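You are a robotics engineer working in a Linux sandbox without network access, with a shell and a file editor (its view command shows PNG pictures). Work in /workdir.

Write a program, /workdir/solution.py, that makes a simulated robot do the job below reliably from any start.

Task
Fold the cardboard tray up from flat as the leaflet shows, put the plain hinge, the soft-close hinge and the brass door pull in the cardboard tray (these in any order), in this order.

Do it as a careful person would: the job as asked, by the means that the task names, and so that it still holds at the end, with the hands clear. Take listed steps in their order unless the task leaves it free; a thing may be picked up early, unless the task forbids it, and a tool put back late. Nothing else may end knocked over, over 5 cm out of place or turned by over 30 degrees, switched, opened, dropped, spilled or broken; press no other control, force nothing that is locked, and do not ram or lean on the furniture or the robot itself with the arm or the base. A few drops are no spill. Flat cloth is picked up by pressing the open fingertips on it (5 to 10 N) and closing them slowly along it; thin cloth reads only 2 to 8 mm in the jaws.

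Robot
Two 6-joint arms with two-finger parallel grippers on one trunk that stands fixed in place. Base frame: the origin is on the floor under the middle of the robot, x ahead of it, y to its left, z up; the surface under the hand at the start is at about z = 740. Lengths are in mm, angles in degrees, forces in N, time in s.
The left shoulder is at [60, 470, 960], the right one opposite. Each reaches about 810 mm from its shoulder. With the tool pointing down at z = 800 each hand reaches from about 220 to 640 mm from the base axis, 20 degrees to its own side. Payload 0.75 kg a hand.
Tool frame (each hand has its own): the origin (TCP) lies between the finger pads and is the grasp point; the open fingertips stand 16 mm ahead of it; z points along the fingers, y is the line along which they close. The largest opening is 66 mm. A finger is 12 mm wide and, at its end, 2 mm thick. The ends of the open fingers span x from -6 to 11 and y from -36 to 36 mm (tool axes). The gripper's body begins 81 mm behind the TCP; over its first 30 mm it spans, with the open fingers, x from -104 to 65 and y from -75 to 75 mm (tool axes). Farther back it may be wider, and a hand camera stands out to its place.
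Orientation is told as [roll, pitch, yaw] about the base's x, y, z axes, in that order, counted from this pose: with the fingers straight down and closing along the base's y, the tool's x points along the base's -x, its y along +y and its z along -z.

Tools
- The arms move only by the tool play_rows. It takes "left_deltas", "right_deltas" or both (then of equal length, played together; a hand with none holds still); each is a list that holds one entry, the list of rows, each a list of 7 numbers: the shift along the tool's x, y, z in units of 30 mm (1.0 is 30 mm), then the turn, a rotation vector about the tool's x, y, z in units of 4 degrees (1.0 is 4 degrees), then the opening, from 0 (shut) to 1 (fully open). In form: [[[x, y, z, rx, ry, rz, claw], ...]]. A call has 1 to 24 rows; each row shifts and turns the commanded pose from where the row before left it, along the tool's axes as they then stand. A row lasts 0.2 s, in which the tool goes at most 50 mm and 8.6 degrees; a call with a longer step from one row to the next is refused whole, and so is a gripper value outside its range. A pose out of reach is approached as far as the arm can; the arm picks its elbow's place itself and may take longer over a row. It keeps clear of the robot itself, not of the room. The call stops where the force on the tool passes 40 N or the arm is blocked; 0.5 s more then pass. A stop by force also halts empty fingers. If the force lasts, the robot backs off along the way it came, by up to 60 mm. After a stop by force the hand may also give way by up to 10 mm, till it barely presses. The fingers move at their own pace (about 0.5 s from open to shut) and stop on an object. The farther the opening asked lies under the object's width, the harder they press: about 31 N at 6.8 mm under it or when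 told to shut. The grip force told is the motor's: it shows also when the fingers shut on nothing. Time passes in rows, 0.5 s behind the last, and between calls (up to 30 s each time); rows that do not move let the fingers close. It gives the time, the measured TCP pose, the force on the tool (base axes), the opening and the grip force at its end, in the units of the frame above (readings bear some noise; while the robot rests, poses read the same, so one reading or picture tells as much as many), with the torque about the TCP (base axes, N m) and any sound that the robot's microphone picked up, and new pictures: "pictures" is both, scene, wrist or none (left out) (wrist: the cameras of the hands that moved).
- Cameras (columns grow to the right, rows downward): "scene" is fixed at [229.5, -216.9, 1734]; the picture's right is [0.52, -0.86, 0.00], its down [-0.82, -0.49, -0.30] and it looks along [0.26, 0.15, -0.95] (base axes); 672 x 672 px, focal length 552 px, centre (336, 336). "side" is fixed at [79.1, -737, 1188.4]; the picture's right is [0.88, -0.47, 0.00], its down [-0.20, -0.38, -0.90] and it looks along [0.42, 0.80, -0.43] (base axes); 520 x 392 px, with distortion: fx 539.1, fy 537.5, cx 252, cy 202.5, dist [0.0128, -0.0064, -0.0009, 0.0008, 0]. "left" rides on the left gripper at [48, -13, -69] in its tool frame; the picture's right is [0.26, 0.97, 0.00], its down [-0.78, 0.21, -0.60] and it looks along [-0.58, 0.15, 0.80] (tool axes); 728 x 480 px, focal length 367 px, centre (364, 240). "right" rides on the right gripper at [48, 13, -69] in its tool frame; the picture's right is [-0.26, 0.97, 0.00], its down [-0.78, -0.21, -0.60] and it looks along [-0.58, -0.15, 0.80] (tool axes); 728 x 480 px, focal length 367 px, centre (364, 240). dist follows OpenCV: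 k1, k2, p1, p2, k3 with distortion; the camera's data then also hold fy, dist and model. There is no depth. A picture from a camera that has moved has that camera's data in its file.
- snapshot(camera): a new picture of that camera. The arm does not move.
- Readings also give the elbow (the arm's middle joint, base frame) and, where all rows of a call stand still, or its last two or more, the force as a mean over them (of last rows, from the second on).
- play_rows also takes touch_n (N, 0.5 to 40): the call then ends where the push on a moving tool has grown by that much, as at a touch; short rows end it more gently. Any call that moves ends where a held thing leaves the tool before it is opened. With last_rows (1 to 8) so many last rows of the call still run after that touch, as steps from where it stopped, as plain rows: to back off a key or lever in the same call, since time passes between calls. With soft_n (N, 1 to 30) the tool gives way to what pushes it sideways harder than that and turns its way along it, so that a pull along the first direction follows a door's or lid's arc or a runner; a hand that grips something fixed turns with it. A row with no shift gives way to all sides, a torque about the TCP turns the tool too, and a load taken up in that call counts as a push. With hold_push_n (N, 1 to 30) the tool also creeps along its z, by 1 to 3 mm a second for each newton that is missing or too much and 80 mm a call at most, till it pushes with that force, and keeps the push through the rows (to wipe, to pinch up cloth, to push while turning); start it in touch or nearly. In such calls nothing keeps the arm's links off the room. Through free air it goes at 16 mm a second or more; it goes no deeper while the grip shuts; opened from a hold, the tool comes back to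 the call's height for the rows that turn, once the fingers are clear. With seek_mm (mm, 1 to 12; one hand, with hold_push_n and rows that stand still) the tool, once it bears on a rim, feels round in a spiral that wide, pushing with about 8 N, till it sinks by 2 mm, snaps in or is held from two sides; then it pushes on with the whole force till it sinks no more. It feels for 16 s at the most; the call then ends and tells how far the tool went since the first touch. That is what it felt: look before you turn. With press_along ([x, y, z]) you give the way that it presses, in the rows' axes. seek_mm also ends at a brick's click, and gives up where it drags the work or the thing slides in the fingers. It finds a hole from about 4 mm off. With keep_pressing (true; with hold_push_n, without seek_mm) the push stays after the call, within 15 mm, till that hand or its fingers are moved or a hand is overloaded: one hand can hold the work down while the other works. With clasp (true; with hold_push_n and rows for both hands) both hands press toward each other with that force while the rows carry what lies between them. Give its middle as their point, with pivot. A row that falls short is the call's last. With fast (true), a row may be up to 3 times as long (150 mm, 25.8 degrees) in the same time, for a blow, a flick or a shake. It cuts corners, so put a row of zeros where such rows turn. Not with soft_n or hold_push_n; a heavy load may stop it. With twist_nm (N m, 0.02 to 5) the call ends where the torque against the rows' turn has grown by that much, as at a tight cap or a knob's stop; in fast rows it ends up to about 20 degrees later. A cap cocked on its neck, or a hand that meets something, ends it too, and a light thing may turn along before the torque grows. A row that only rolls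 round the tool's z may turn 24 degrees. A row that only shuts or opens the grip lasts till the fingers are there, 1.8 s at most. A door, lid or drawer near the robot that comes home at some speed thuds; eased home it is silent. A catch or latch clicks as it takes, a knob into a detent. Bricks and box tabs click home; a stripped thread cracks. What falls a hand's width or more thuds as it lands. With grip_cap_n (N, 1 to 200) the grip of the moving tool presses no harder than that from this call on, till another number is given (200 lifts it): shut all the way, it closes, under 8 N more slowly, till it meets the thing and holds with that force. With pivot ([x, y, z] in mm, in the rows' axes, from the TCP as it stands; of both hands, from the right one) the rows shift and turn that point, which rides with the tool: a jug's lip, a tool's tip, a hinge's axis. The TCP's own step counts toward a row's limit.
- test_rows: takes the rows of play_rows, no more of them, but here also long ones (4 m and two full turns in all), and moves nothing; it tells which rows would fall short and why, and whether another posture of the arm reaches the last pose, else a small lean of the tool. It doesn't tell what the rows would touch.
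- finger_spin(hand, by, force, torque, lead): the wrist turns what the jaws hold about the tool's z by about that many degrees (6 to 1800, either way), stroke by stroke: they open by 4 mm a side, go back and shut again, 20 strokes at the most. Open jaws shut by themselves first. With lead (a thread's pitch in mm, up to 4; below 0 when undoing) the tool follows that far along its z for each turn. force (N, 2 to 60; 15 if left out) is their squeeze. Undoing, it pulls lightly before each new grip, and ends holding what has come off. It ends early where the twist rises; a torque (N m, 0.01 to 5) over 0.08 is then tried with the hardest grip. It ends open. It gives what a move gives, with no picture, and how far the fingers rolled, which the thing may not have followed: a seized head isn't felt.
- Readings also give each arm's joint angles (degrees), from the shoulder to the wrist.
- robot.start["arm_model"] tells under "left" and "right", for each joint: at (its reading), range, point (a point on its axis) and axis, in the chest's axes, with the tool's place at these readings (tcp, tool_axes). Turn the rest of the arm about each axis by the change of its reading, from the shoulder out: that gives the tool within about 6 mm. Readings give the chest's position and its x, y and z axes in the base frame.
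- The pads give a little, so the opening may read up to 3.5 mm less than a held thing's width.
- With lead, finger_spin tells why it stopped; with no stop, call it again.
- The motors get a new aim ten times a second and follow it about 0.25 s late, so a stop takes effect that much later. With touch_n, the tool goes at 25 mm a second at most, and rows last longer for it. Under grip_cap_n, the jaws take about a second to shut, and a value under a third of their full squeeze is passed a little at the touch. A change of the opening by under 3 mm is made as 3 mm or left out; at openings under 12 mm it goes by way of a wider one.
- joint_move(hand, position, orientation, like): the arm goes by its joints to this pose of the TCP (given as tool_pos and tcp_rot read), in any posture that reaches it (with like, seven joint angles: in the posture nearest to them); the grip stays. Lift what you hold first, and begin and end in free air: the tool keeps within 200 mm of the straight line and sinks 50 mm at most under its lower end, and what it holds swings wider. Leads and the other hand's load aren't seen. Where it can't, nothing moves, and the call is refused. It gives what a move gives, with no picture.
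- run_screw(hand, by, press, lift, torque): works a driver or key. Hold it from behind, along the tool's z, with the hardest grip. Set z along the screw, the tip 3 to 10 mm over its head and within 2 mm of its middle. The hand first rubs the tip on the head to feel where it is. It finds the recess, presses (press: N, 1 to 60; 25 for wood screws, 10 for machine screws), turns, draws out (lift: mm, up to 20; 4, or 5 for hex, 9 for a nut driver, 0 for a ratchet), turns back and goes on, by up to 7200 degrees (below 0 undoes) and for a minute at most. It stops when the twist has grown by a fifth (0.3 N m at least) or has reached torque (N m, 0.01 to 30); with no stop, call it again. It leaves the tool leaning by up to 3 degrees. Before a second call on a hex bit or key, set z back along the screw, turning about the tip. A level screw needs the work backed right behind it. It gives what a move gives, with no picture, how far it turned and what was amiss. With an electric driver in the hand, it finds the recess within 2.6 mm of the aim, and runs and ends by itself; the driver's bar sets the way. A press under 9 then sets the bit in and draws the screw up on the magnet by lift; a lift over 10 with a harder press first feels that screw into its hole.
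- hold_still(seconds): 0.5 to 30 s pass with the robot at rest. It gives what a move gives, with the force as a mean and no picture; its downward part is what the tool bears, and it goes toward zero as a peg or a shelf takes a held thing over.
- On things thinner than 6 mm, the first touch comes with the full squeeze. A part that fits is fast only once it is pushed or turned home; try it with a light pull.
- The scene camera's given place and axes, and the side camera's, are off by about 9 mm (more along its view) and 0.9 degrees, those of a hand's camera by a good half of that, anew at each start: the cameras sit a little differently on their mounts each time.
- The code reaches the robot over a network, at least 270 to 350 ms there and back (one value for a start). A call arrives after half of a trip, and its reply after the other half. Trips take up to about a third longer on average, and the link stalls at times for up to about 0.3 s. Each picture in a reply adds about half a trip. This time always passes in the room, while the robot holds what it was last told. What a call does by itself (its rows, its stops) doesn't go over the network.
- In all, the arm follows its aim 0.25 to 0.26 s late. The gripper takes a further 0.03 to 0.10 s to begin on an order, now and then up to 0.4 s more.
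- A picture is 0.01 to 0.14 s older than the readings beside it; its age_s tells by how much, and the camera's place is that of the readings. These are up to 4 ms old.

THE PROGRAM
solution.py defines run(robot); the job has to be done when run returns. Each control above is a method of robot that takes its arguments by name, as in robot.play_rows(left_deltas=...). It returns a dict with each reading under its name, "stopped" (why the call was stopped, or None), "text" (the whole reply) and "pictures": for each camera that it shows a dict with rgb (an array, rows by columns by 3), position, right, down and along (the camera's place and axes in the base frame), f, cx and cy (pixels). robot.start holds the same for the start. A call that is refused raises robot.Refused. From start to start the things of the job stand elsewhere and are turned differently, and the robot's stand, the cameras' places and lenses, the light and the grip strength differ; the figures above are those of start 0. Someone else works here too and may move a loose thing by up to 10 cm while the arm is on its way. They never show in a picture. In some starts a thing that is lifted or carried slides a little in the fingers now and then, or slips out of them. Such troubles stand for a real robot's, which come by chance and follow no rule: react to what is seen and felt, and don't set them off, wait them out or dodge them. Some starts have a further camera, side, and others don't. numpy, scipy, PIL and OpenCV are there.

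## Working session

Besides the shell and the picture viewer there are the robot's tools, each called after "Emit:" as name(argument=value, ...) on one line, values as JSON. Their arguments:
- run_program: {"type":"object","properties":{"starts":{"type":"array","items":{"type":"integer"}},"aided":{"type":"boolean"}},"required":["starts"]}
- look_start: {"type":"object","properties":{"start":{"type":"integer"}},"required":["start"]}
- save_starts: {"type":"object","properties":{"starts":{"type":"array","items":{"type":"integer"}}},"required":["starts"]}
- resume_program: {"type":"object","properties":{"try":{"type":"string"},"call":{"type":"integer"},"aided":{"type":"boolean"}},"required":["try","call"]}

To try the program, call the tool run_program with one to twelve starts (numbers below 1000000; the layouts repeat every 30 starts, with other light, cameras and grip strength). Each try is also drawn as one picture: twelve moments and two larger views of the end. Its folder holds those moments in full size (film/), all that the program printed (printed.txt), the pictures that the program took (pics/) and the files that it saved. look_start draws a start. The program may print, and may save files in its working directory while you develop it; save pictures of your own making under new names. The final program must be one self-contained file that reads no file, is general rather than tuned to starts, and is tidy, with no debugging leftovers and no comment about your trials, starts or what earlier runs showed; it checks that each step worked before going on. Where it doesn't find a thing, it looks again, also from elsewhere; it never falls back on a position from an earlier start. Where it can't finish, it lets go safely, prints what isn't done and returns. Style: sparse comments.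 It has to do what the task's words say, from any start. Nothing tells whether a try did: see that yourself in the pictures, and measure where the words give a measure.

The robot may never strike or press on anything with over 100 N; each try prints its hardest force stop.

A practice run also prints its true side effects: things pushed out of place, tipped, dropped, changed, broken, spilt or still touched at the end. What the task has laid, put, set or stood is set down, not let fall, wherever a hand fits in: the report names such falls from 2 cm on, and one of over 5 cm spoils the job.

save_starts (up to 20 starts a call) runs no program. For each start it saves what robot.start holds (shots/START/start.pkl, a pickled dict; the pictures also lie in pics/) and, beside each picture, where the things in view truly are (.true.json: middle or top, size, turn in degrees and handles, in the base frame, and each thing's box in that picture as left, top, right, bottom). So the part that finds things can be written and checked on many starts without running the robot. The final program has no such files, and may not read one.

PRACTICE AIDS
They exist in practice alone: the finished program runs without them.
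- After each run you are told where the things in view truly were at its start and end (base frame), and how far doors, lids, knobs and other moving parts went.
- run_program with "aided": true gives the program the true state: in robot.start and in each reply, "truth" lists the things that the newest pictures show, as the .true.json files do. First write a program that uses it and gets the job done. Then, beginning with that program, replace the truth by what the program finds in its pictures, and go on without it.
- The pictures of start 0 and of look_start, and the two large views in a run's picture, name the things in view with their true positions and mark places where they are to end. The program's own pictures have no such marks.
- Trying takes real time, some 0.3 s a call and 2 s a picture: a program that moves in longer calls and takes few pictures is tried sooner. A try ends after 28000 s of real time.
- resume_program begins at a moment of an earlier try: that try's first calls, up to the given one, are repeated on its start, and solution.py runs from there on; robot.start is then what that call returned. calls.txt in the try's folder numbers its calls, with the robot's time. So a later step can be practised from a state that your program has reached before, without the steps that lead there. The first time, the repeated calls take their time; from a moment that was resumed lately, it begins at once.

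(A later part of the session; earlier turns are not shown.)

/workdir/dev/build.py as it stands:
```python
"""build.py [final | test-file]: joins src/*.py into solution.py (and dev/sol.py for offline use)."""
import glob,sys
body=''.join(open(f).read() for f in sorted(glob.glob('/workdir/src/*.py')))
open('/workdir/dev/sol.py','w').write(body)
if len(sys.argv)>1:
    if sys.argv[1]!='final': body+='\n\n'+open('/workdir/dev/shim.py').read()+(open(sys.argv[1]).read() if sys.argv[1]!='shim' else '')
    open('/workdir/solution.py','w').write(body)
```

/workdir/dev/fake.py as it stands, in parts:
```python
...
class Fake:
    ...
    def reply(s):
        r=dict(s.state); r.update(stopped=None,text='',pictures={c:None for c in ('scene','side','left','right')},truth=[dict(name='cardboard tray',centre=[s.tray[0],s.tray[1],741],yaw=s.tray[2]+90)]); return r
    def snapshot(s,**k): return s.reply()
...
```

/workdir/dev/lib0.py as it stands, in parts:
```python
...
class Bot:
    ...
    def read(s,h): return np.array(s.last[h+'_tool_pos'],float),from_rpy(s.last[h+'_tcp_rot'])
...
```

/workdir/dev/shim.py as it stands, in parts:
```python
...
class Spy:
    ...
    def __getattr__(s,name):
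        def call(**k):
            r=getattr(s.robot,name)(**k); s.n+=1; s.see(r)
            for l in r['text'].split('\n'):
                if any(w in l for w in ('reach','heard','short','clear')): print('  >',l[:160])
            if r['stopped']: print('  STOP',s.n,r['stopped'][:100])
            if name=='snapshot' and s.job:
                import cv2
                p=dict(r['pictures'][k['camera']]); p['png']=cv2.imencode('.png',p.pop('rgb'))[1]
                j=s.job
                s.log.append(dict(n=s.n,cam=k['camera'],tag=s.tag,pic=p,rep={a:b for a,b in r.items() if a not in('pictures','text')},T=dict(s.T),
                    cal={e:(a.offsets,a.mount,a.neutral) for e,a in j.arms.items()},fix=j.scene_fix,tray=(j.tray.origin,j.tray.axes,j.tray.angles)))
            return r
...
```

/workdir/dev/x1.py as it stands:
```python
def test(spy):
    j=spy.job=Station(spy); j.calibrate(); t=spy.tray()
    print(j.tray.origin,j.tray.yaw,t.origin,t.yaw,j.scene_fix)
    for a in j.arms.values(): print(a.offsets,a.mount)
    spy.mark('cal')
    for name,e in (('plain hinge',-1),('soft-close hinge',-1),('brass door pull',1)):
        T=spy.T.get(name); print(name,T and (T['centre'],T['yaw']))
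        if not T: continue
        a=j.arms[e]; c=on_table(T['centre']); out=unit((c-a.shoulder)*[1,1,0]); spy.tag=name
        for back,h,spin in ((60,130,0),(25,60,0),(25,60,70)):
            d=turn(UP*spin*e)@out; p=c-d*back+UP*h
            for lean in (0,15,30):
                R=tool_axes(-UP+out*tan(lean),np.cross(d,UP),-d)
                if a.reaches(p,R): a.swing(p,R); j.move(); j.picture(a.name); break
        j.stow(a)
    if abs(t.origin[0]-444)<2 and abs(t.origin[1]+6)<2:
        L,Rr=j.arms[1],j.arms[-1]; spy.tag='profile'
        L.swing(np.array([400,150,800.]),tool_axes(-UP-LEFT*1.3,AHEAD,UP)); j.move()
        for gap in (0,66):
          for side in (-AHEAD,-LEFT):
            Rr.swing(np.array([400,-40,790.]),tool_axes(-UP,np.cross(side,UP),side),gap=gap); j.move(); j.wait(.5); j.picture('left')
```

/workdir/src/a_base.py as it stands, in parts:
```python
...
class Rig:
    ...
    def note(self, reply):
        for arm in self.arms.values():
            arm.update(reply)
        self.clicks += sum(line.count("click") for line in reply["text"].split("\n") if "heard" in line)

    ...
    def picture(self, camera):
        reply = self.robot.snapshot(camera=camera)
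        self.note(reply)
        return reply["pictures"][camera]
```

```bash
cd /workdir; python3 - <<'E'
s=open('src/a_base.py').read()
s=s.replace('''        reply = self.robot.snapshot(camera=camera)
        self.note(reply)
        return reply["pictures"][camera]''','''        return self.robot.snapshot(camera=camera)["pictures"][camera]''')
open('src/a_base.py','w').write(s)
s=open('dev/shim.py').read()
s=s.replace("cal={e:(a.offsets,a.mount,a.neutral) for e,a in j.arms.items()}","cal={e:(a.offsets,a.mount,a.neutral) for e,a in j.arms.items()},q={e:a.q for e,a in j.arms.items()}")
open('dev/shim.py','w').write(s)
E
cd dev; python3 build.py x1.py; cat fold1.py fold2.py fold3.py
```

```text
from lib1 import *
HOME=(np.array([402,0,TABLE]),-12)
HX,HY,WALL,CARD=70.9,105.8,52.6,1.7
class Fold(Rig):
    verbose=True
    def W(s,x,y,z): return s.c+s.F@[x,y,z]
    def L(s,p): return s.F.T@(p-s.c)
    def arm(s,e): return s.left if e>0 else s.right
    def locate(s,cam='scene'):
        s.snap(cam); s.c,s.F=s.frame(); s.X,s.Y=s.F[:,0],s.F[:,1]
    def move(s,**kw):
        if not s.go(**kw): raise Halt('stopped')
    def rep(s,tag,a,at,cam=None):
        if cam: s.snap(cam)
        print(f'{tag:9s}',s.L(a.point(at)),s.L(a.planned(at)[0]),s.F.T@a.F,a.width,s.ang()[5:] if cam else '')
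    def rise(s,a,z=150):
        p=a.planned()[0]; a.to(np.array([p[0],p[1],max(p[2],TABLE+z)]))
    def park(s,*arms):
        for a in arms: a.by([0,-SGN[a.h]*40,max(0,TABLE+110-a.planned()[0][2])]) if a.planned()[0][2]>TABLE+75 else s.rise(a,90)
        s.move()
        for a in arms:
            e=-SGN[a.h]; a.swing(np.array([340,e*260,TABLE+200]),tool(-UP,np.array([1,.5*e,0]),np.array([0,e,0])),gap=66)
        s.move()
    def stance(s,e,x,y,lean=30):
        a=s.arm(e); R=tool(-UP-e*s.Y*tand(lean),s.Y,-s.X)
        a.swing(s.W(x,e*y,120),R,tip(),gap=0); a.to(s.W(x,e*y,12),at=tip()); return a
    def press(s,a,f):
        p=a.planned(tip())[0]; p[2]=TABLE+CARD+1; a.to(p,at=tip(),force=-UP*f,press=True)
    def hold(s,e,x,y,lean=30):
        a=s.stance(e,x,y,lean); s.move(); s.press(a,14); s.move(); return a
    def unpress(s,a): a.to(a.planned(tip())[0]+UP*10,at=tip(),n=4)
    def drag(s):
        arms=[s.stance(e,0,130,25) for e in (1,-1)]; s.move()
        for a in arms: s.press(a,7)
        s.move()
        spots=[s.L(a.point(tip())) for a in arms]; c0,y0=s.c,np.degrees(np.arctan2(s.X[1],s.X[0])); R0=[a.planned()[1] for a in arms]
        for k in range(2):
            n=int(max(np.linalg.norm(HOME[0]-c0)+2.3*abs(HOME[1]-y0),1)/8)+1
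            for t in np.arange(1,n+1)/n:
                for a,q,R in zip(arms,spots,R0):
                    f=lambda t:c0+(HOME[0]-c0)*t+Rz(y0+(HOME[1]-y0)*t)@[q[0],q[1],CARD+1]
                    d=unit(f(t+.01)-f(t)); a.add(a.solve(f(t),Rz((HOME[1]-y0)*t)@R,tip(),a.goal),None,-UP*7+d*2.2,tip())
            s.move()
            for a in arms: s.rep('drag',a,tip())
            break
        for a in arms: a.to(a.point(tip()),at=tip(),force=-UP*4,press=True); s.unpress(a)
        s.move(); s.park(*arms)
    def squeeze(s,side,e,tilt=2.5,down=23,cap=13):
        a=s.arm(e); n=s.X*side; y=e*80
        R=tool(-UP-n*tand(tilt),s.X,s.Y*e); sd=np.sign(R[:,1]@n); inner=tip(-sd); P=s.W(side*61.5,y,CARD)
        def rep(tag,cam=None):
            if cam: s.snap(cam)
            print(tag,s.L(a.point(tip(-sd,a.width))),s.L(a.point(tip(sd,a.width))),s.F.T@a.F,s.F.T@s.last[a.h+'_ft_torque']*10,a.width,s.last[a.h+'_finger_force'],s.ang()[5:] if cam else '')
        a.swing(P+UP*75,R,inner,gap=66); a.to(P+UP*25,at=inner); s.move()
        a.to(P+UP*6,at=inner,step=8); s.move(); rep('above')
        a.to(P+UP*.5,at=inner,step=3); s.move(learn=False); rep('touch')
        a.to(P,at=inner,force=-UP*down,press=True); s.move(); rep('press')
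        a.to(P,at=inner,force=-UP*down,press=True,gap=40,n=6); s.move(grip_cap_n=cap); rep('shut',a.h)
        at=tip(-sd,a.width); P=a.planned(at)[0]; axis=np.cross(n,UP); held=0
        for t in (16,24,32):
            a.to(P,rv(axis*t)@R,at=at,force=-UP*down,n=5,press=True); s.move(); rep(f'turn {t}',a.h)
            if a.width<52: break
            held=t
        a.to(P,at=at,force=-UP*6,press=True); a.to(P,at=at,gap=66,n=2); a.by(UP*50); s.move(grip_cap_n=200); rep('free',a.h)
        return held
    def wall(s,side,e,peak=145,wait=8):
        a=s.arm(e); n=s.X*side; y=e*65; lean=20
        R=tool(-UP-n*tand(lean)-e*s.Y*tand(20 if side>0 else 5),s.X,s.Y*e); at=tip(np.sign(R[:,1]@n))
        pt=lambda u,z:s.W(side*(HX+u),y,z)
        a.swing(pt(60,70),R,at,gap=66); s.move()
        o=s.hold(-e,-side*20,70)
        a.to(pt(60,10),at=at); s.move()
        a.to(pt(60,.5),at=at,step=4,force=-UP*2); s.move(); s.rep('land',a,at)
        a.to(pt(50,.5),at=at,step=4,force=-UP*2-n*1.5); s.move(); s.rep('under',a,at,a.h)
        def arc(t):
            k=np.interp(t,[5,20,60],[4,6,12]); f=lean+5
            if t<90-f: u,z=WALL*cosd(t)-k*sind(f),WALL*sind(t)-k*cosd(f)
            else: u,z=(WALL-k)*cosd(t),(WALL-k)*sind(t)
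            out=n*sind(t)-UP*cosd(t)
            return pt(u,z+.85)+out*.85,-out*1.8-(n*cosd(t)+UP*sind(t))*np.interp(t,[20,50],[1.5,0])
        for t in np.linspace(10,peak,22):
            p,f=arc(t); a.add(a.solve(p,R,at,a.goal),None,f,at)
            if s.verbose and t<12 or abs(t-42)<1: s.move(); s.rep(f'arc {t:.0f}',a,at,a.h)
        s.move(); s.rep('peak',a,at,a.h)
        s.r.hold_still(seconds=wait); s.n+=1; s.rep('held',a,at,a.h)
        for t in np.linspace(peak,70,6): a.to(arc(t)[0],at=at)
        a.by(UP*60); s.unpress(o); s.move(); s.rep('free',a,at,a.h); s.park(a,o)
    def ear(s,side,e,gap=11):
        a=s.arm(e); n=s.X*side; m=s.Y*e
        R=tool(-UP-m*tand(15),s.X,m); sd=np.sign(R[:,1]@n); z=27
        def put(u,v,out,f=(0,0,0)):
            g=float(np.clip(out-u,0,66)); a.to(s.W(side*(HX+u),e*(103.4+v),z),R,tip(-sd,g),gap=g,force=f,step=12) if g==a.gap else a.add(a.solve(s.W(side*(HX+u),e*(103.4+v),z),R,tip(-sd,g),a.goal),g,f,tip(-sd,g))
        a.swing(s.W(side*(HX+42),e*(103.4+32),85),R,tip(),gap=0); a.to(s.W(side*(HX+42),e*(103.4+32),z),at=tip()); s.move()
        for u,v,out in [(32,32,32),(22,32,30),(12,32,28),(2,32,26),(-8,30,24),(-17,25,22),(-24,17,20),(-29,8,20),(-30,-2,18),(-28,-11,16),(-24,-19,12),(-18,-25,8),(-13,-28,4),(2.5-gap,-28,2.5)]:
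            put(u,v,out)
            if (u,v) in ((2,32),(-29,8),(-24,-19)): s.move(); s.rep(f'ear {u}',a,tip(-sd,a.gap),a.h)
        put(2.5-gap,-28,2.5); s.move(); s.rep('pinch',a,tip(-sd,a.gap),a.h)
        for u,v,out in [(-14,-26,8),(-24,-19,14),(-30,-5,18),(-30,8,18),(-30,22,18)]: put(u,v,out)
        a.by(UP*58); s.move(); s.rep('free',a,tip(-sd,a.gap),a.h)
    def mark(s,name):
        pickle.dump((s.arms,s.n),open(name+'.pkl','wb')); print(f'== {name}: call {s.n}')
    def resume(s,run,name):
        import glob; s.arms,s.n=pickle.load(open(glob.glob(f'/workdir/runs/{run}*')[0]+f'/{name}.pkl','rb')); s.left,s.right=s.arms['left'],s.arms['right']
    def nudge(s,a,o,x,e,length,lean=25,push=4):
        """Parks a's lower finger beyond an edge, lets o shove the card into it and lifts the edge."""
        m=s.Y*e; R=tool(-UP-m*tand(lean),s.Y,-s.X); at=tip(np.sign(R[:,1]@m)); z=2*sind(lean)
        a.swing(s.W(x,e*(length+6),50),R,at,gap=66); a.to(s.W(x,e*(length+6),8),at=at); s.move()
        a.to(s.W(x,e*(length+6),z),at=at,step=3); s.move(learn=False)
        a.to(a.planned(at)[0],at=at,force=-UP*4,press=True); s.move(); s.rep('park',a,at)
        h=o.point(tip()); p=a.point(at); a.to(p,at=at,force=-UP*4-m*push,press=True,n=4)
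        o.to(h+m*(s.L(p)[1]*e-length+1),at=tip(),force=-UP*14+m*(5+push),n=5); s.move(); s.rep('shove',o,tip(),a.h); s.rep('   ',a,at)
        s.c=s.c+m*(s.L(a.point(at))[1]*e-length)
        o.to(o.point(tip()),at=tip(),force=-UP*14+m*push*.5,press=True)
        return R,at
    def ramp(s,side,e):
        a=s.arm(e); m=s.Y*e; n=s.X*side; o=s.hold(-e,0,20)
        R,at=s.nudge(a,o,side*95,e,170.3)
        P=lambda x,v,z:s.W(side*x,e*(103.4+v),z); T=lambda lean:tool(-UP-m*tand(lean),s.Y,-s.X)
        for x,v,z,lean,f in [(95,67,4,25,4),(95,66,9,25,4),(95,63,15,28,3),(97,56,20,35,2),(102,44,18,45,1.5),(108,28,13,52,1),(110,14,8,55,1),(110,4,6,55,1.5),(110,-3,6,55,2)]:
            a.to(P(x,v,z),T(lean),at,force=-m*f,step=4); s.move(); s.rep(f'v {v}',a,at,a.h)
        for t in (15,25,35,45,55,65):
            a.to(P(HX+39*cosd(t)+5*sind(t),-3,39*sind(t)+1),at=at,force=-m*2+1.8*(UP*cosd(t)-n*sind(t)),step=4); s.move(); s.rep(f't {t}',a,at,a.h)
        a.to(P(125,15,15),at=at,step=8); a.to(P(135,30,30),at=at); s.move(); s.rep('free',a,at,a.h)
        return a,o
    def peel(s,a,o,x,e,length,radius,top,lean=12,push=4.5):
        """Parks a's lower finger beyond a flap's end, lets o shove the card into it and bends the flap up."""
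        m=s.Y*e; R=tool(-UP-m*tand(lean),s.Y,-s.X); at=tip(np.sign(R[:,1]@m)); E=s.W(x,e*length,0)
        a.swing(E+m*6+UP*60,R,at,gap=66); a.to(E+m*6+UP*7,at=at); s.move()
        a.to(E+m*6+UP*.4,at=at,step=3); s.move(learn=False)
        a.to(a.planned(at)[0],at=at,force=-UP*5,press=True); s.move()
        h=o.point(tip()); p=a.point(at); a.to(p,at=at,force=-UP*5-m*push,press=True,n=5)
        o.to(h+m*((p-E)@m+1),at=tip(),force=-UP*14+m*(4+push),n=5); s.move(); s.rep('shove',a,at,a.h)
        p=a.point(at); s.c=s.c+m*((p-E)@m)
        o.to(o.point(tip()),at=tip(),force=-UP*14+m*push*.8,press=True); a.to(p,at=at,force=-UP-m*push,press=True,n=2)
        t=0
        while t<top:
            t+=np.degrees(np.interp(t,[0,8,20],[.5,.8,2])/radius); d=m*cosd(t)+UP*sind(t)
            a.add(a.solve(p+(d-m)*radius,R,at,a.goal),None,-d*push*np.interp(t,[20,top],[1,.7]),at)
            if s.verbose and len(a.way)==14: s.move(); s.rep(f'peel {t:.0f}',a,at,a.h)
        if a.way: s.move()
        s.rep('top',a,at,a.h)
        o.to(o.point(tip()),at=tip(),force=-UP*14,press=True); q=a.point(at); a.to(q+UP*4,at=at,n=3); a.to(E+m*15+UP*(q[2]-TABLE+8),at=at); s.move(); s.rep('free',a,at,a.h)
    def ramp(s,side,e,lean=45):
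        a=s.arm(e); m=s.Y*e; n=s.X*side; o=s.hold(-e,0,20)
        s.peel(a,o,side*95,e,170.3,67,38)
        R=tool(-UP-m*tand(lean),s.Y,-s.X); at=tip(np.sign(R[:,1]@m)); P=lambda x,v,z:s.W(side*x,e*(103.4+v),z)
        a.to(P(98,82,30),R,at); a.to(P(98,80,5),at=at,step=10); s.move(); s.rep('low',a,at)
        for x,v,z,f in [(98,55,5,0),(106,25,4.5,.5),(109,4,4,1.5)]:
            a.to(P(x,v,z),at=at,force=-m*f,step=6); s.move(); s.rep(f'v {v}',a,at,a.h)
        for t in (15,25,35,45,55):
            a.to(P(HX+38*cosd(t)+5*sind(t),3,38*sind(t)+1),at=at,force=-m*2+1.4*(UP*cosd(t)-n*sind(t)),step=3); s.move(); s.rep(f't {t}',a,at,a.h)
        a.to(P(120,10,14),at=at,step=8); a.to(P(150,30,25),at=at); a.by(UP*50); s.move(); s.rep('free',a,at,a.h)
        return a,o
from fold1 import *
class Fold2(Fold):
    def hold(s,x,y,e,f=14,lean=30):
        a=s.arm(e); R=tool(-UP-e*s.Y*tand(lean),s.Y,-s.X)
        a.swing(s.W(x,y,120),R,tip(),gap=0); a.to(s.W(x,y,12),at=tip()); s.move(); s.press(a,f); s.move(); return a
    def peel(s,a,o,x,e,length,radius,top,lean=5,push=4,sink=2,tag=''):
        m=s.Y*e; R=tool(-UP-m*tand(lean),s.Y,-s.X); at=tip(np.sign(R[:,1]@m)); E=s.W(x,e*length,0)
        if np.linalg.norm(a.planned(at)[0]-E)>90: a.swing(E+m*4+UP*70,R,at,gap=66)
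        else: a.to(E+m*4+UP*25,R,at,gap=66)
        a.to(E+m*4+UP*7,at=at); s.move()
        a.to(E+m*4-UP*sink,at=at,step=3); s.move(learn=False); p0=s.L(a.point(at))
        a.to(E-UP*sink,at=at,force=-m*push,n=6); o.to(o.planned(tip())[0],at=tip(),force=-UP*14+m*push*.7,press=True,n=6); s.move(); p1=s.L(a.point(at))
        p=a.point(at); p[2]=TABLE; t=-np.degrees(sink/radius)
        while t<top:
            t+=np.degrees(np.interp(t,[0,8,20],[.5,.8,2])/radius); d=m*cosd(t)+UP*sind(t)
            a.add(a.solve(p+(d-m)*radius,R,at,a.goal),None,-d*push*np.interp(t,[20,50],[1,.7]),at)
        s.move(); s.snap(a.h); print(tag,p0,p1,s.L(a.point(at)),s.ang()[5:])
        o.to(o.planned(tip())[0],at=tip(),force=-UP*14,press=True); q=a.point(at); a.to(q+UP*3,at=at,n=3); a.to(E+m*15+UP*(q[2]-TABLE+8),at=at); s.move()
    def roll(s,a,side,e,peak=60,phi=42,skew=25):
        n=s.X*side; m=s.Y*e
        def pose(t):
            u=n*cosd(t)+UP*sind(t); w=UP*cosd(t)-n*sind(t); d=m*cosd(phi)+w*sind(phi)
            return s.W(side*HX,e*103.4,.85)+u*28+d*44,tool(-d*cosd(skew)-u*sind(skew),w*cosd(phi)-m*sind(phi),-s.X if side<0 else s.X),w
        G,R,_=pose(0); low=tip(-np.sign(R[2,1])); P=G+R@(low-tip()); P[2]=TABLE+6
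        a.to(P+m*35+UP*30,R,low,gap=66); a.to(P+m*35,at=low); s.move(); a.to(P,at=low,step=10); s.move(); s.rep('in',a,low,a.h)
        for g in (50,34,18,0,0,0): a.to(G,R,tip(),gap=g)
        s.move(); s.rep('pinch',a,tip(),a.h)
        for t in np.arange(5,peak+1,5):
            G,R,w=pose(t); a.to(G,R,tip(),force=w*1.5)
            if t%20==0: s.move(); s.rep(f'roll {t}',a,tip(),a.h)
        for t in np.arange(peak-5,.58*(peak-14),-5): G,R,w=pose(t); a.to(G,R,tip())
        a.to(G,gap=30,at=tip(),n=3); a.to(G-R[:,2]*45,at=tip()); a.by(UP*30); s.move(); s.rep('free',a,tip(),a.h)
    def wall(s,side,e,peak=148,wait=8,lean=18):
        a=s.arm(e); n=s.X*side; y=e*65
        R=tool(-UP-n*tand(lean)-e*s.Y*tand(20 if side>0 else 10),s.X,s.Y*e); at=tip(np.sign(R[:,1]@n))
        pt=lambda u,z:s.W(side*(HX+u),y,z)
        a.swing(pt(60,75),R,at,gap=66); s.move()
        o=s.hold(-side*20,-e*70,-e,lean=20)
        a.to(pt(58,12),at=at); s.move()
        def arc(t):
            k=12; f=lean+5
            if t<90-f: u,z=WALL*cosd(t)-k*sind(f),WALL*sind(t)-k*cosd(f)
            else: u,z=(WALL-k)*cosd(t),(WALL-k)*sind(t)
            out=n*sind(t)-UP*cosd(t)
            return pt(u,z+.85)+out*.85,-out*1.6*np.interp(t,[26,40],[0,1])
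        for t in np.linspace(26,peak,21):
            p,f=arc(t); a.to(p,at=at,force=f,step=8)
            if s.verbose and min(abs(t-v) for v in (50,87,105,124))<3: s.move(); s.rep(f'arc {t:.0f}',a,at,a.h)
        s.move(); s.rep('peak',a,at,a.h)
        s.r.hold_still(seconds=wait); s.n+=1; s.rep('held',a,at,a.h)
        for t in np.linspace(peak,70,6): a.to(arc(t)[0],at=at)
        a.by(UP*60); s.unpress(o); s.move(); s.rep('free',a,at,a.h); s.park(a,o)
    def unpress(s,a):
        p=a.point(tip()); a.to(p,at=tip(),force=-UP*8,press=True,n=3); a.to(p+UP*12,at=tip(),n=4)
    def flatten(s,a,side,e,t=27):
        n=s.X*side; m=s.Y*e; u=n*cosd(t)+UP*sind(t); w=UP*cosd(t)-n*sind(t)
        P=s.W(side*HX,e*103.4,.85)+u*22+m*50; R=tool(-UP-m*tand(15),s.X,m)
        a.to(P+UP*60,at=tip()); a.swing(P+w*45,R,tip(),gap=0); a.to(P+w*18,at=tip()); s.move()
        a.to(P-w*1.5,at=tip(),step=5); a.to(P-w*1.5,at=tip(),n=8); s.move(learn=False); s.rep('flat',a,tip(),a.h)
        a.to(P+w*20,at=tip(),step=8); a.by(UP*45); s.move(); s.rep('free',a,tip(),a.h)
    def wall(s,side,e,o=None,peak=148,wait=8,lean=18):
        a=s.arm(e); n=s.X*side; y=e*65
        R=tool(-UP-n*tand(lean)-e*s.Y*tand(20 if side>0 else 10),s.X,s.Y*e); at=tip(np.sign(R[:,1]@n))
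        pt=lambda u,z:s.W(side*(HX+u),y,z)
        if o: s.unpress(o); o.by(UP*70); s.move()
        o=s.hold(-side*15,-e*65,-e,lean=20)
        a.swing(pt(60,75),R,at,gap=66); a.to(pt(58,12),at=at); s.move()
        def arc(t):
            k=12; f=lean+5
            if t<90-f: u,z=WALL*cosd(t)-k*sind(f),WALL*sind(t)-k*cosd(f)
            else: u,z=(WALL-k)*cosd(t),(WALL-k)*sind(t)
            out=n*sind(t)-UP*cosd(t)
            return pt(u,z+.85)+out*.85,-out*1.8*np.interp(t,[26,40],[0,1])
        for t in np.linspace(26,peak,21):
            p,f=arc(t); a.to(p,at=at,force=f,step=8)
            if s.verbose and min(abs(t-v) for v in (87,111,130))<3: s.move(); s.rep(f'arc {t:.0f}',a,at,a.h)
        s.move(); s.rep('peak',a,at,a.h)
        s.r.hold_still(seconds=wait); s.n+=1; s.rep('held',a,at,a.h)
        for t in np.linspace(peak,70,6): a.to(arc(t)[0],at=at)
        a.by(UP*60); s.move(); s.unpress(o); s.move(); s.rep('free',a,at,a.h); s.park(a,o)
    def ear(s,side,e,peak=157,wait=7,t=86,cam=1):
        a=s.arm(e); n=s.X*side; m=s.Y*e; u=n*cosd(t)+UP*sind(t); w=UP*cosd(t)-n*sind(t)
        def pose(phi):
            d=m*cosd(phi)+w*sind(phi); nu=w*cosd(phi)-m*sind(phi)
            return s.W(side*HX,e*103.4,.85)+u*32+d*48,tool(-u,nu,d*cam),nu
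        G,R,_=pose(0); a.swing(G+UP*55,R,tip(),gap=40); s.move(); a.to(G,at=tip(),step=15); s.move()
        for g in (25,10,0,0,0): a.to(G,at=tip(),gap=g)
        s.move(); s.rep('pinch',a,tip(),a.h)
        for phi in np.linspace(0,peak,28)[1:]:
            G,R,nu=pose(phi); a.to(G,R,tip(),force=nu*.4)
            if s.verbose and min(abs(phi-v) for v in (45,90,130))<3: s.move(); s.rep(f'ear {phi:.0f}',a,tip(),a.h)
        s.move(); s.rep('peak',a,tip(),a.h); s.r.hold_still(seconds=wait); s.n+=1
        for phi in np.linspace(peak,92,12)[1:]: G,R,nu=pose(phi); a.to(G,R,tip())
        a.to(G,at=tip(),gap=24,n=3); a.by(UP*55); s.move(); s.rep('free',a,tip(),a.h)
    def chain(s,t,bend,r):
        """(Y,z) of the inner wall's outer face r from its crease, and the inward normal there."""
        d=lambda a:np.array([cosd(a),sind(a)])
        return np.array([HY,.85])+52*d(t)+4.8*d(t+bend/2)+r*d(t+bend)-.85*d(t+bend+90),d(t+bend+90)
    def rear(s,e,x=0,lean=28):
        a=s.arm(e); m=s.Y*e; R=tool(-UP-m*tand(lean),s.Y,-s.X); at=tip(np.sign(R[:,1]@m)); P=lambda v:s.W(x,e*v[0],v[1])
        a.to(P((226,30)),R,at,gap=66); a.to(P((224,5)),at=at,step=10); s.move(); s.rep('low',a,at)
        a.to(P((207,4)),at=at,step=6)
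        for t,bend in ((3,15),(20,28),(45,35),(70,38),(90,40),(90,60),(90,80),(90,100),(90,115)):
            p,nu=s.chain(t,bend,38); a.to(P(p),at=at,force=(m*nu[0]+UP*nu[1])*(.5 if bend<50 else 1.1),step=8)
            if s.verbose and (t in (20,70) or bend in (60,100)): s.move(); s.rep(f'{t} {bend}',a,at,a.h)
        s.move(); s.r.hold_still(seconds=4); s.n+=1; s.rep('peak',a,at,a.h)
        for t,bend in ((90,90),(88,62),(70,58),(45,55),(30,50)): a.to(P(s.chain(t,bend,38)[0]),at=at,step=15)
        a.by(m*15+UP*75); s.move(); s.rep('free',a,at,a.h)
    def tuck(s,e,x=0,r=34):
        a=s.arm(e); m=s.Y*e; P=lambda v:s.W(x,e*v[0],v[1])
        def put(v,lean,gap,f=np.zeros(3),step=8):
            R=tool(-UP-m*tand(lean),s.Y,-s.X); sd=-np.sign(R[:,1]@m); a.to(P(v),R,tip(sd,gap),gap=gap,force=f,step=step); return tip(sd,gap)
        put((175,135),25,66,step=30); at=put((165,75),25,66,step=20); s.move(); s.rep('behind',a,at)
        for t,bend in ((50,55),(70,55),(90,58),(90,75),(90,90),(90,100),(90,110),(90,120),(90,130),(90,140),(90,150),(90,160),(90,170),(90,180)):
            p,nu=s.chain(t,bend,r); lean=min(25,max(0,180-bend-10))
            gap=min(66,(HY+.85-p[0])/cosd(lean)+np.interp(bend,[60,100],[16,0])) if t==90 else 66
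            at=put(p,lean,gap,(m*nu[0]*(bend<90)+UP*nu[1])*1.1)
            if s.verbose and bend in (75,100,130,160,180): s.move(); s.rep(f'{t} {bend}',a,at,a.h)
        for k in range(3): a.to(a.planned(tip())[0],at=tip(),gap=0)
        s.move(); s.rep('shut',a,tip(),a.h)
        a.to(a.planned(tip())[0],at=tip(),gap=30,n=3); a.by(UP*70); s.move(); s.rep('free',a,tip(),a.h)
    def chain(s,t,b1,b2,r):
        d=lambda a:np.array([cosd(a),sind(a)]); al=t+b1+b2
        return np.array([HY,.85])+52*d(t)+4.8*d(t+b1)+r*d(al)-.85*d(al+90),d(al+90)
    def rear(s,e,x=0,lean=28,root=9):
        a=s.arm(e); m=s.Y*e; R=tool(-UP-m*tand(lean),s.Y,-s.X); at=tip(np.sign(R[:,1]@m)); P=lambda v:s.W(x,e*v[0],v[1])
        a.to(P((226,30)),R,at,gap=66); a.to(P((224,5)),at=at,step=10); s.move()
        a.to(P((207,4)),at=at,step=6)
        for t,b1,b2,r,f in ((3,0,15,40,.3),(20,5,25,38,.5),(45,4,25,22,.6),(70,3,23,root,.8),(90,3,23,root,1),(90,20,35,root,3),(90,40,35,root,3),(90,60,35,root,3),(90,80,35,root,3),(90,100,35,root,3)):
            p,nu=s.chain(t,b1,b2,r); a.to(P(p),at=at,force=(m*nu[0]+UP*nu[1])*f,step=8 if f<2 else 2)
            if s.verbose and t>=70: s.move(); s.rep(f'{t} {b1}',a,at,a.h)
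        s.r.hold_still(seconds=4); s.n+=1; s.rep('peak',a,at,a.h)
        for t,b1,b2 in ((90,70,25),(88,48,20),(70,48,20),(45,45,20),(30,45,20)): a.to(P(s.chain(t,b1,b2,root+5)[0]),at=at,step=15)
        a.by(m*35+UP*75); s.move(); s.rep('free',a,at,a.h)
    def tuck(s,e,x=0,r=34):
        a=s.arm(e); m=s.Y*e; P=lambda v:s.W(x,e*v[0],v[1])
        def put(v,lean,gap,f=np.zeros(3),step=8):
            R=tool(-UP-m*tand(lean),s.Y,-s.X); sd=-np.sign(R[:,1]@m); a.to(P(v),R,tip(sd,gap),gap=gap,force=f,step=step); return tip(sd,gap)
        put((175,135),25,66,step=30); at=put((165,75),25,66,step=20); s.move()
        for t,bend in ((50,55),(70,55),(90,58),(90,75),(90,90),(90,100),(90,110),(90,120),(90,130),(90,140),(90,150),(90,160),(90,170),(90,180)):
            b1=min(90,bend*.7); p,nu=s.chain(t,b1,bend-b1,r); lean=min(25,max(0,180-bend-10))
            gap=min(66,(HY+.85-p[0])/cosd(lean)+np.interp(bend,[60,100],[16,0])) if t==90 else 66
            at=put(p,lean,gap,(m*nu[0]*(bend<90)+UP*nu[1])*1.1)
            if s.verbose and bend in (100,130,160,180): s.move(); s.rep(f'{t} {bend}',a,at,a.h)
        for k in range(3): a.to(a.planned(tip())[0],at=tip(),gap=0)
        s.move(); s.rep('shut',a,tip(),a.h)
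        a.to(a.planned(tip())[0],at=tip(),gap=30,n=3); a.by(UP*70); s.move(); s.rep('free',a,tip(),a.h)
    def rear(s,e,x=0,root=9):
        a=s.arm(e); m=s.Y*e; T=lambda lean:tool(-UP-m*tand(lean),s.Y,-s.X); at=tip(np.sign(T(45)[:,1]@m)); P=lambda v:s.W(x,e*v[0],v[1])
        a.to(P((226,30)),T(48),at,gap=66); a.to(P((224,5)),at=at,step=10); s.move()
        for v in ((195,5),(170,6),(151,9)): a.to(P(v),at=at,force=-m*.5,step=6)
        s.move(); s.rep('under',a,at,a.h)
        for t in range(20,90,11):
            a.to(P((HY+44*cosd(t)+.85*sind(t),.85+44*sind(t))),T(np.interp(t,[20,75],[48,28])),at,force=(UP*cosd(t)-m*sind(t)),step=8)
        s.move(); s.rep('up',a,at,a.h)
        for t,b1,b2,r,f in ((84,3,23,root,.8),(90,3,23,root,1),(90,20,35,root,3),(90,40,35,root,3),(90,60,35,root,3),(90,80,35,root,3),(90,100,35,root,3)):
            p,nu=s.chain(t,b1,b2,r); a.to(P(p),at=at,force=(m*nu[0]+UP*nu[1])*f,step=4 if f<2 else 2)
            s.move(); s.rep(f'{t} {b1}',a,at,a.h)
        s.r.hold_still(seconds=4); s.n+=1; s.rep('peak',a,at,a.h)
        for t,b1,b2 in ((90,70,25),(88,48,20),(70,48,20),(45,45,20),(30,45,20)): a.to(P(s.chain(t,b1,b2,root+5)[0]),at=at,step=15)
        a.by(m*35+UP*75); s.move(); s.rep('free',a,at,a.h)
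    def tuck(s,e,x=0,r=30):
        a=s.arm(e); m=s.Y*e; P=lambda v:s.W(x,e*v[0],v[1])
        def put(v,lean,gap,f=np.zeros(3),step=8):
            R=tool(-UP-m*tand(lean),s.Y,-s.X); sd=-np.sign(R[:,1]@m); a.to(P(v),R,tip(sd,gap),gap=gap,force=f,step=step); return tip(sd,gap)
        put((175,135),25,66,step=30); at=put((165,75),25,66,step=20); s.move()
        for t,bend in ((50,55),(70,55),(90,58),(90,75),(90,90),(90,100),(90,110),(90,120),(90,130),(90,140),(90,150),(90,160),(90,170),(90,180)):
            b1=max(8,min(bend-128,54)); p,nu=s.chain(t,b1,bend-b1,r); lean=min(25,max(0,180-bend-10))
            gap=min(66,(HY+.85-p[0])/cosd(lean)+np.interp(bend,[60,100],[16,0])) if t==90 else 66
            at=put(p,lean,gap,(m*nu[0]*(bend<90)+UP*nu[1])*1.1)
        s.move(); s.rep('down',a,at,a.h)
import re
from fold2 import *
class Fold3(Fold2):
    def go(s,learn=True,**kw):
        busy=[a for a in s.arms.values() if a.way]; n=max(len(a.way) for a in busy)
        todo={a.h:a.way+[a.way[-1]]*(n-len(a.way)) for a in busy}
        i=0
        while i<n:
            rows={}
            for a in busy: a.way=todo[a.h][i:i+24]; rows[a.h]=a.rows()
            m=max(map(len,rows.values()))
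            for r in rows.values(): r+=[[0,0,0,0,0,0,r[-1][6]]]*(m-len(r))
            for j in range(0,m,24):
                s.last=s.r.play_rows(**{h+'_deltas':[r[j:j+24]] for h,r in rows.items()},**kw); s.n+=1; s.note(s.last)
                if s.last['stopped']: break
            for a in s.arms.values(): a.update(s.last)
            for l in s.last['text'].split('\n'):
                if any(w in l for w in ('reach','sound','heard','short','click','clear')): print('  >',l[:200])
            if s.last['stopped']:
                print('STOP',s.last['stopped'])
                if 'left the tool' in s.last['stopped']:
                    for a in s.arms.values():
                        if a not in busy: busy.append(a); todo[a.h]=[(*a.cmd,a.gap/66)]*n
                        a.cmd=a.read
                    i+=int(re.search(r'row (\d+)',s.last['stopped'])[1])-1; continue
                for a in s.arms.values(): a.cmd=a.read; a.goal=a.qr.copy(); a.force=np.zeros(3); a.sense*=0
                return False
            i+=24
        for a in busy:
            if learn and not a.force.any(): a.bias+=np.clip(a.goal-a.qr,-1,1)*np.abs(a.sense)*0.7
        return True
    def rear(s,e,x=0,lean=28):
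        a=s.arm(e); m=s.Y*e; R=tool(-UP-m*tand(lean),s.Y,-s.X); at=tip(np.sign(R[:,1]@m)); P=lambda v:s.W(x,e*v[0],v[1])
        a.to(P((226,30)),R,at,gap=66); a.to(P((224,5)),at=at,step=10); s.move()
        a.to(P((207,4)),at=at,step=6)
        for t,bend in ((3,15),(20,28),(45,35),(70,38),(90,40),(90,60),(90,80),(90,100),(90,115)):
            p,nu=s.chain(t,bend/2,bend/2,38); a.to(P(p),at=at,force=(m*nu[0]+UP*nu[1])*(.5 if bend<50 else 1.1),step=8)
        s.move(); s.r.hold_still(seconds=4); s.n+=1; s.rep('peak',a,at,a.h)
        for t,bend in ((90,90),(88,62),(70,58),(45,55),(30,50)): a.to(P(s.chain(t,bend/2,bend/2,38)[0]),at=at,step=15)
        a.by(m*15+UP*75); s.move(); s.rep('free',a,at,a.h)
    def tuck(s,e,x=45,r=30):
        a=s.arm(e); m=s.Y*e; P=lambda v:s.W(x,e*v[0],v[1])
        def put(v,lean,gap,f=np.zeros(3),step=8):
            R=tool(-UP-m*tand(lean),s.Y,-s.X); sd=-np.sign(R[:,1]@m); a.to(P(v),R,tip(sd,gap),gap=gap,force=f,step=step); return tip(sd,gap)
        put((175,135),25,66,step=30); at=put((165,75),25,66,step=20); s.move()
        for t,bend in ((50,55),(70,55),(90,58),(90,75),(90,90),(90,100),(90,110),(90,120),(90,130),(90,140),(90,150),(90,160),(90,172)):
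            b1=max(8,min(bend-128,54)); p,nu=s.chain(t,b1,bend-b1,r); lean=min(25,max(0,180-bend-10))
            gap=min(66,(HY+.85-p[0])/cosd(lean)+np.interp(bend,[60,100],[16,0])) if t==90 else 66
            at=put(p,lean,gap,(m*nu[0]*(bend<90)+UP*nu[1])*1.1)
        s.move(); s.rep('down',a,at,a.h)
    def latch(s,e,x=-52,az=58,lean=35,y=101.5):
        a=s.arm(e); o=s.arm(-e); m=s.Y*e; d=s.X*sind(az)+m*cosd(az); z=unit(-UP+d*tand(lean)); R=tool(z,np.cross(z,m),-m); at=tip(); P=s.W(x,e*y,56)
        s.unpress(o); o.by(UP*62); o.to(P-m*90+UP*14,R,at); s.move(); o.to(P+UP*12,at=at); s.move(); s.rep('over',o,at,o.h)
        o.to(P,at=at,step=3); s.move(learn=False); s.rep('touch',o,at,o.h)
        o.to(P,at=at,force=-UP*11,press=True,n=4); s.move(); s.rep('press',o,at,o.h)
        a.to(a.planned(tip())[0],at=tip(),gap=0,n=6); s.move(grip_cap_n=6); s.rep('pinch',o,at,o.h)
        o.to(P,at=at,force=-UP*18,press=True,n=4); s.move(); s.rep('press',o,at,o.h)
        o.to(o.point(at),at=at,force=-UP*8,press=True,n=3); o.to(o.point(at)+UP*14,at=at,n=4); o.by(UP*10-m*90); s.move()
```

Emit:
run_program(starts=[18,12], aided=true)

```text
start 18: the program ran to its end; ended at 164 s after 75 calls; force stops 0; side effects: none; picture: runs/044_start18/film.png
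truly, at the start (base frame, mm): cardboard tray middle [444.0, -6.0, 741.0], turned -80.0 degrees; plain hinge middle [343.0, -306.0, 750.0], turned -1.0 degrees; cardboard tray inside top [448.0, -5.0, 742.0], turned -80.0 degrees; soft-close hinge middle [554.0, -272.0, 754.0], turned -169.0 degrees; brass door pull middle [368.0, 429.0, 754.0], turned -5.0 degrees; cardboard tray right front ear middle [374.0, -156.0, 741.0], turned to 0.0 degrees (shut 90.0, open 0.0); cardboard tray right outer wall middle [467.0, -136.0, 741.0], turned to 0.0 degrees (shut 90.0, open 0.0); cardboard tray right wall top middle [472.0, -164.0, 741.0], turned to 0.0 degrees (shut 90.0, open 0.0); cardboard tray left front ear middle [326.0, 110.0, 741.0], turned to 0.0 degrees (shut 90.0, open 0.0); cardboard tray right inner wall middle [477.0, -191.0, 741.0], turned to 0.0 degrees (shut 90.0, open 0.0); cardboard tray left outer wall middle [421.0, 124.0, 741.0], turned to 0.0 degrees (shut 90.0, open 0.0); cardboard tray left wall top middle [416.0, 152.0, 741.0], turned to 0.0 degrees (shut 90.0, open 0.0); cardboard tray front wall middle [349.0, -23.0, 741.0], turned to 0.0 degrees (shut 90.0, open 0.0); cardboard tray left inner wall middle [411.0, 179.0, 741.0], turned to 0.0 degrees (shut 90.0, open 0.0); cardboard tray right back ear middle [562.0, -122.0, 741.0], turned to 0.0 degrees (shut 90.0, open 0.0); cardboard tray left back ear middle [515.0, 144.0, 741.0], turned to 0.0 degrees (shut 90.0, open 0.0)
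truly, at the end (base frame, mm): cardboard tray middle [444.0, -6.0, 741.0], turned -80.0 degrees; plain hinge middle [343.0, -306.0, 750.0], turned -1.0 degrees; cardboard tray inside top [448.0, -5.0, 742.0], turned -80.0 degrees; soft-close hinge middle [554.0, -272.0, 754.0], turned -169.0 degrees; brass door pull middle [368.0, 429.0, 754.0], turned -5.0 degrees; cardboard tray left wall top middle [416.0, 152.0, 741.0], turned to 0.0 degrees (shut 90.0, open 0.0); cardboard tray left inner wall middle [411.0, 179.0, 741.0], turned to 0.0 degrees (shut 90.0, open 0.0); cardboard tray left outer wall middle [421.0, 124.0, 741.0], turned to 0.0 degrees (shut 90.0, open 0.0); cardboard tray front wall middle [349.0, -23.0, 741.0], turned to 0.0 degrees (shut 90.0, open 0.0); cardboard tray left front ear middle [326.0, 110.0, 741.0], turned to 0.0 degrees (shut 90.0, open 0.0); cardboard tray left back ear middle [515.0, 144.0, 741.0], turned to 0.0 degrees (shut 90.0, open 0.0); cardboard tray right outer wall middle [467.0, -136.0, 741.0], turned to 0.0 degrees (shut 90.0, open 0.0); cardboard tray right front ear middle [374.0, -156.0, 741.0], turned to 0.0 degrees (shut 90.0, open 0.0); cardboard tray right wall top middle [472.0, -164.0, 741.0], turned to 0.0 degrees (shut 90.0, open 0.0); cardboard tray back wall middle [540.0, 11.0, 741.0], turned to 0.0 degrees (shut 90.0, open 0.0); cardboard tray right inner wall middle [477.0, -191.0, 741.0], turned to 0.0 degrees (shut 90.0, open 0.0)
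truly, parts that move: cardboard tray right front ear turns from 90 (shut) to 0 (open) degrees: 0 at the start, 0 to 0 on the way, 0 at the end; cardboard tray right outer wall turns from 90 (shut) to 0 (open) degrees: 0 at the start, 0 to 0 on the way, 0 at the end; cardboard tray right wall top turns from 90 (shut) to 0 (open) degrees: 0 at the start, 0 to 0 on the way, 0 at the end; cardboard tray left front ear turns from 90 (shut) to 0 (open) degrees: 0 at the start, 0 to 0 on the way, 0 at the end; cardboard tray right inner wall turns from 90 (shut) to 0 (open) degrees: 0 at the start, 0 to 0 on the way, 0 at the end; cardboard tray left outer wall turns from 90 (shut) to 0 (open) degrees: 0 at the start, 0 to 0 on the way, 0 at the end; cardboard tray left wall top turns from 90 (shut) to 0 (open) degrees: 0 at the start, 0 to 0 on the way, 0 at the end; cardboard tray front wall turns from 90 (shut) to 0 (open) degrees: 0 at the start, 0 to 0 on the way, 0 at the end
[447.   -6.2 740. ] 10.03384464589933 [444.  -6. 740.] 10.0 [-5.2 -4.7 -6.7  0.3 -0.6 -0.8]
[ 0.8 -0.  -0.2 -1.4 -1.1  1.4] [-2.7 -3.   3.6 -0.3  0.4 -0.3]
[-0.2  0.  -0.3  0.7 -0.2  0.5] [-2.   2.8  2.6  0.3 -0.1  0.2]
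== cal: call 39
plain hinge ([343.0, -306.0, 750.0], -1.0)
soft-close hinge ([554.0, -272.0, 754.0], -169.0)
brass door pull ([368.0, 429.0, 754.0], -5.0)

start 12: the program ran to its end; ended at 151 s after 65 calls; force stops 0; side effects: none; picture: runs/044_start12/film.png
truly, at the start (base frame, mm): cardboard tray middle [404.0, -126.0, 741.0], turned -103.0 degrees; plain hinge middle [360.0, -323.0, 752.0], turned -50.0 degrees; cardboard tray inside top [408.0, -127.0, 742.0], turned -103.0 degrees; soft-close hinge middle [599.0, -327.0, 754.0], turned 67.0 degrees; brass door pull middle [635.0, 371.0, 754.0], turned 81.0 degrees; cardboard tray left front ear middle [342.0, 28.0, 741.0], turned to 0.0 degrees (shut 90.0, open 0.0); cardboard tray left wall top middle [440.0, 30.0, 741.0], turned to 0.0 degrees (shut 90.0, open 0.0); cardboard tray left inner wall middle [447.0, 58.0, 741.0], turned to 0.0 degrees (shut 90.0, open 0.0); cardboard tray left outer wall middle [434.0, 3.0, 741.0], turned to 0.0 degrees (shut 90.0, open 0.0); cardboard tray right inner wall middle [361.0, -309.0, 741.0], turned to 0.0 degrees (shut 90.0, open 0.0); cardboard tray front wall middle [309.0, -104.0, 741.0], turned to 0.0 degrees (shut 90.0, open 0.0); cardboard tray right wall top middle [367.0, -282.0, 741.0], turned to -0.0 degrees (shut 90.0, open 0.0); cardboard tray right back ear middle [466.0, -279.0, 741.0], turned to 0.0 degrees (shut 90.0, open 0.0); cardboard tray right outer wall middle [374.0, -254.0, 741.0], turned to -0.0 degrees (shut 90.0, open 0.0); cardboard tray left back ear middle [528.0, -16.0, 741.0], turned to 0.0 degrees (shut 90.0, open 0.0); cardboard tray right front ear middle [280.0, -236.0, 741.0], turned to 0.0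 degrees (shut 90.0, open 0.0)
truly, at the end (base frame, mm): cardboard tray middle [404.0, -126.0, 741.0], turned -103.0 degrees; plain hinge middle [360.0, -323.0, 752.0], turned -50.0 degrees; cardboard tray inside top [408.0, -127.0, 742.0], turned -103.0 degrees; soft-close hinge middle [599.0, -327.0, 754.0], turned 67.0 degrees; brass door pull middle [635.0, 371.0, 754.0], turned 81.0 degrees; cardboard tray right inner wall middle [361.0, -309.0, 741.0], turned to 0.0 degrees (shut 90.0, open 0.0); cardboard tray right wall top middle [367.0, -282.0, 741.0], turned to -0.0 degrees (shut 90.0, open 0.0); cardboard tray right front ear middle [280.0, -236.0, 741.0], turned to 0.0 degrees (shut 90.0, open 0.0); cardboard tray right outer wall middle [374.0, -254.0, 741.0], turned to -0.0 degrees (shut 90.0, open 0.0); cardboard tray right back ear middle [466.0, -279.0, 741.0], turned to 0.0 degrees (shut 90.0, open 0.0)
truly, parts that move: cardboard tray left front ear turns from 90 (shut) to 0 (open) degrees: 0 at the start, 0 to 0 on the way, 0 at the end; cardboard tray left wall top turns from 90 (shut) to 0 (open) degrees: 0 at the start, 0 to 0 on the way, 0 at the end; cardboard tray left inner wall turns from 90 (shut) to 0 (open) degrees: 0 at the start, 0 to 0 on the way, 0 at the end; cardboard tray left outer wall turns from 90 (shut) to 0 (open) degrees: 0 at the start, 0 to 0 on the way, 0 at the end; cardboard tray right inner wall turns from 90 (shut) to 0 (open) degrees: 0 at the start, 0 to 0 on the way, 0 at the end; cardboard tray front wall turns from 90 (shut) to 0 (open) degrees: 0 at the start, 0 to 0 on the way, 0 at the end; cardboard tray right wall top turns from 90 (shut) to 0 (open) degrees: -0 at the start, -0 to -0 on the way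, -0 at the end; cardboard tray right back ear turns from 90 (shut) to 0 (open) degrees: 0 at the start, 0 to 0 on the way, 0 at the end
[ 404.  -127.8  740. ] -13.428050139191198 [ 404. -126.  740.] -13.0 [  2.3  -1.8 -13.3   0.1   0.2   0.1]
[ 0.1 -0.  -0.   0.8 -0.7  3. ] [ 1.   1.6  6.  -0.4  0.  -0.4]
[ 0.4  0.1 -0.1 -1.8  0.4  1.4] [ 1.3 -0.4  3.   0.4  0.5  0.1]
== cal: call 41
plain hinge ([360.0, -323.0, 752.0], -50.0)
soft-close hinge ([599.0, -327.0, 754.0], 67.0)
brass door pull ([635.0, 371.0, 754.0], 81.0)
```

```bash
cd /workdir; ls runs/044_start18/pics | grep png | tr '\n' ' '; cat dev/view.py
```

```text
000_left.png 000_right.png 000_scene.png 000_side.png 003_scene.png 005_left.png 008_left.png 011_left.png 013_left.png 016_left.png 018_left.png 021_left.png 023_left.png 028_right.png 030_right.png 033_right.png 035_right.png 038_right.png 040_right.png 043_right.png 045_right.png 050_scene.png 053_right.png 055_right.png 058_right.png 062_right.png 065_right.png 068_right.png 073_left.png 076_left.png 078_left.png 086_left.png 090_left.png 093_left.png 097_left.png import sys,glob,os,numpy as np,cv2
from PIL import Image
def last(): return sorted(glob.glob('/workdir/runs/*'))[-1]
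def grid(files,cols=3,w=600,out='/workdir/dev/a.png',crop=None):
    ims=[]
    for f in files:
        im=np.array(Image.open(f).convert('RGB'))
        if crop: im=im[crop[1]:crop[3],crop[0]:crop[2]]
        h=int(w*0.72); k=min(w/im.shape[1],h/im.shape[0])
        im=cv2.resize(im,None,fx=k,fy=k,interpolation=cv2.INTER_AREA if k<1 else cv2.INTER_CUBIC)
        c=np.zeros((h,w,3),'u1'); c[:im.shape[0],:im.shape[1]]=im[:h,:w]
        cv2.putText(c,os.path.basename(f)[:-4],(4,16),0,0.55,(255,255,0),1); ims.append(c)
    while len(ims)%cols: ims.append(ims[0]*0)
    Image.fromarray(np.vstack([np.hstack(ims[i:i+cols]) for i in range(0,len(ims),cols)])).save(out)
if __name__=='__main__':
    d=last() if sys.argv[1]=='-' else glob.glob('/workdir/runs/'+sys.argv[1]+'*')[0]
    cols,w=int(sys.argv[2]),int(sys.argv[3])
    fs=[]
    for pat in sys.argv[4:]: fs+=sorted(glob.glob(d+'/pics/'+pat+'.png')) or sorted(glob.glob(d+'/'+pat+'.png'))
    print(d,[os.path.basename(f) for f in fs]); grid(fs,cols,w)
```

```bash
cd /workdir; python3 dev/view.py 044_start18 3 600 '05[3-8]_right' '06*_right' '07*_left'; cp dev/a.png dev/b.png; python3 dev/view.py 044_start18 2 728 '08*_left' '09*_left'
```

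```text
/workdir/runs/044_start18 ['053_right.png', '055_right.png', '058_right.png', '062_right.png', '065_right.png', '068_right.png', '073_left.png', '076_left.png', '078_left.png']
/workdir/runs/044_start18 ['086_left.png', '090_left.png', '093_left.png', '097_left.png']
```

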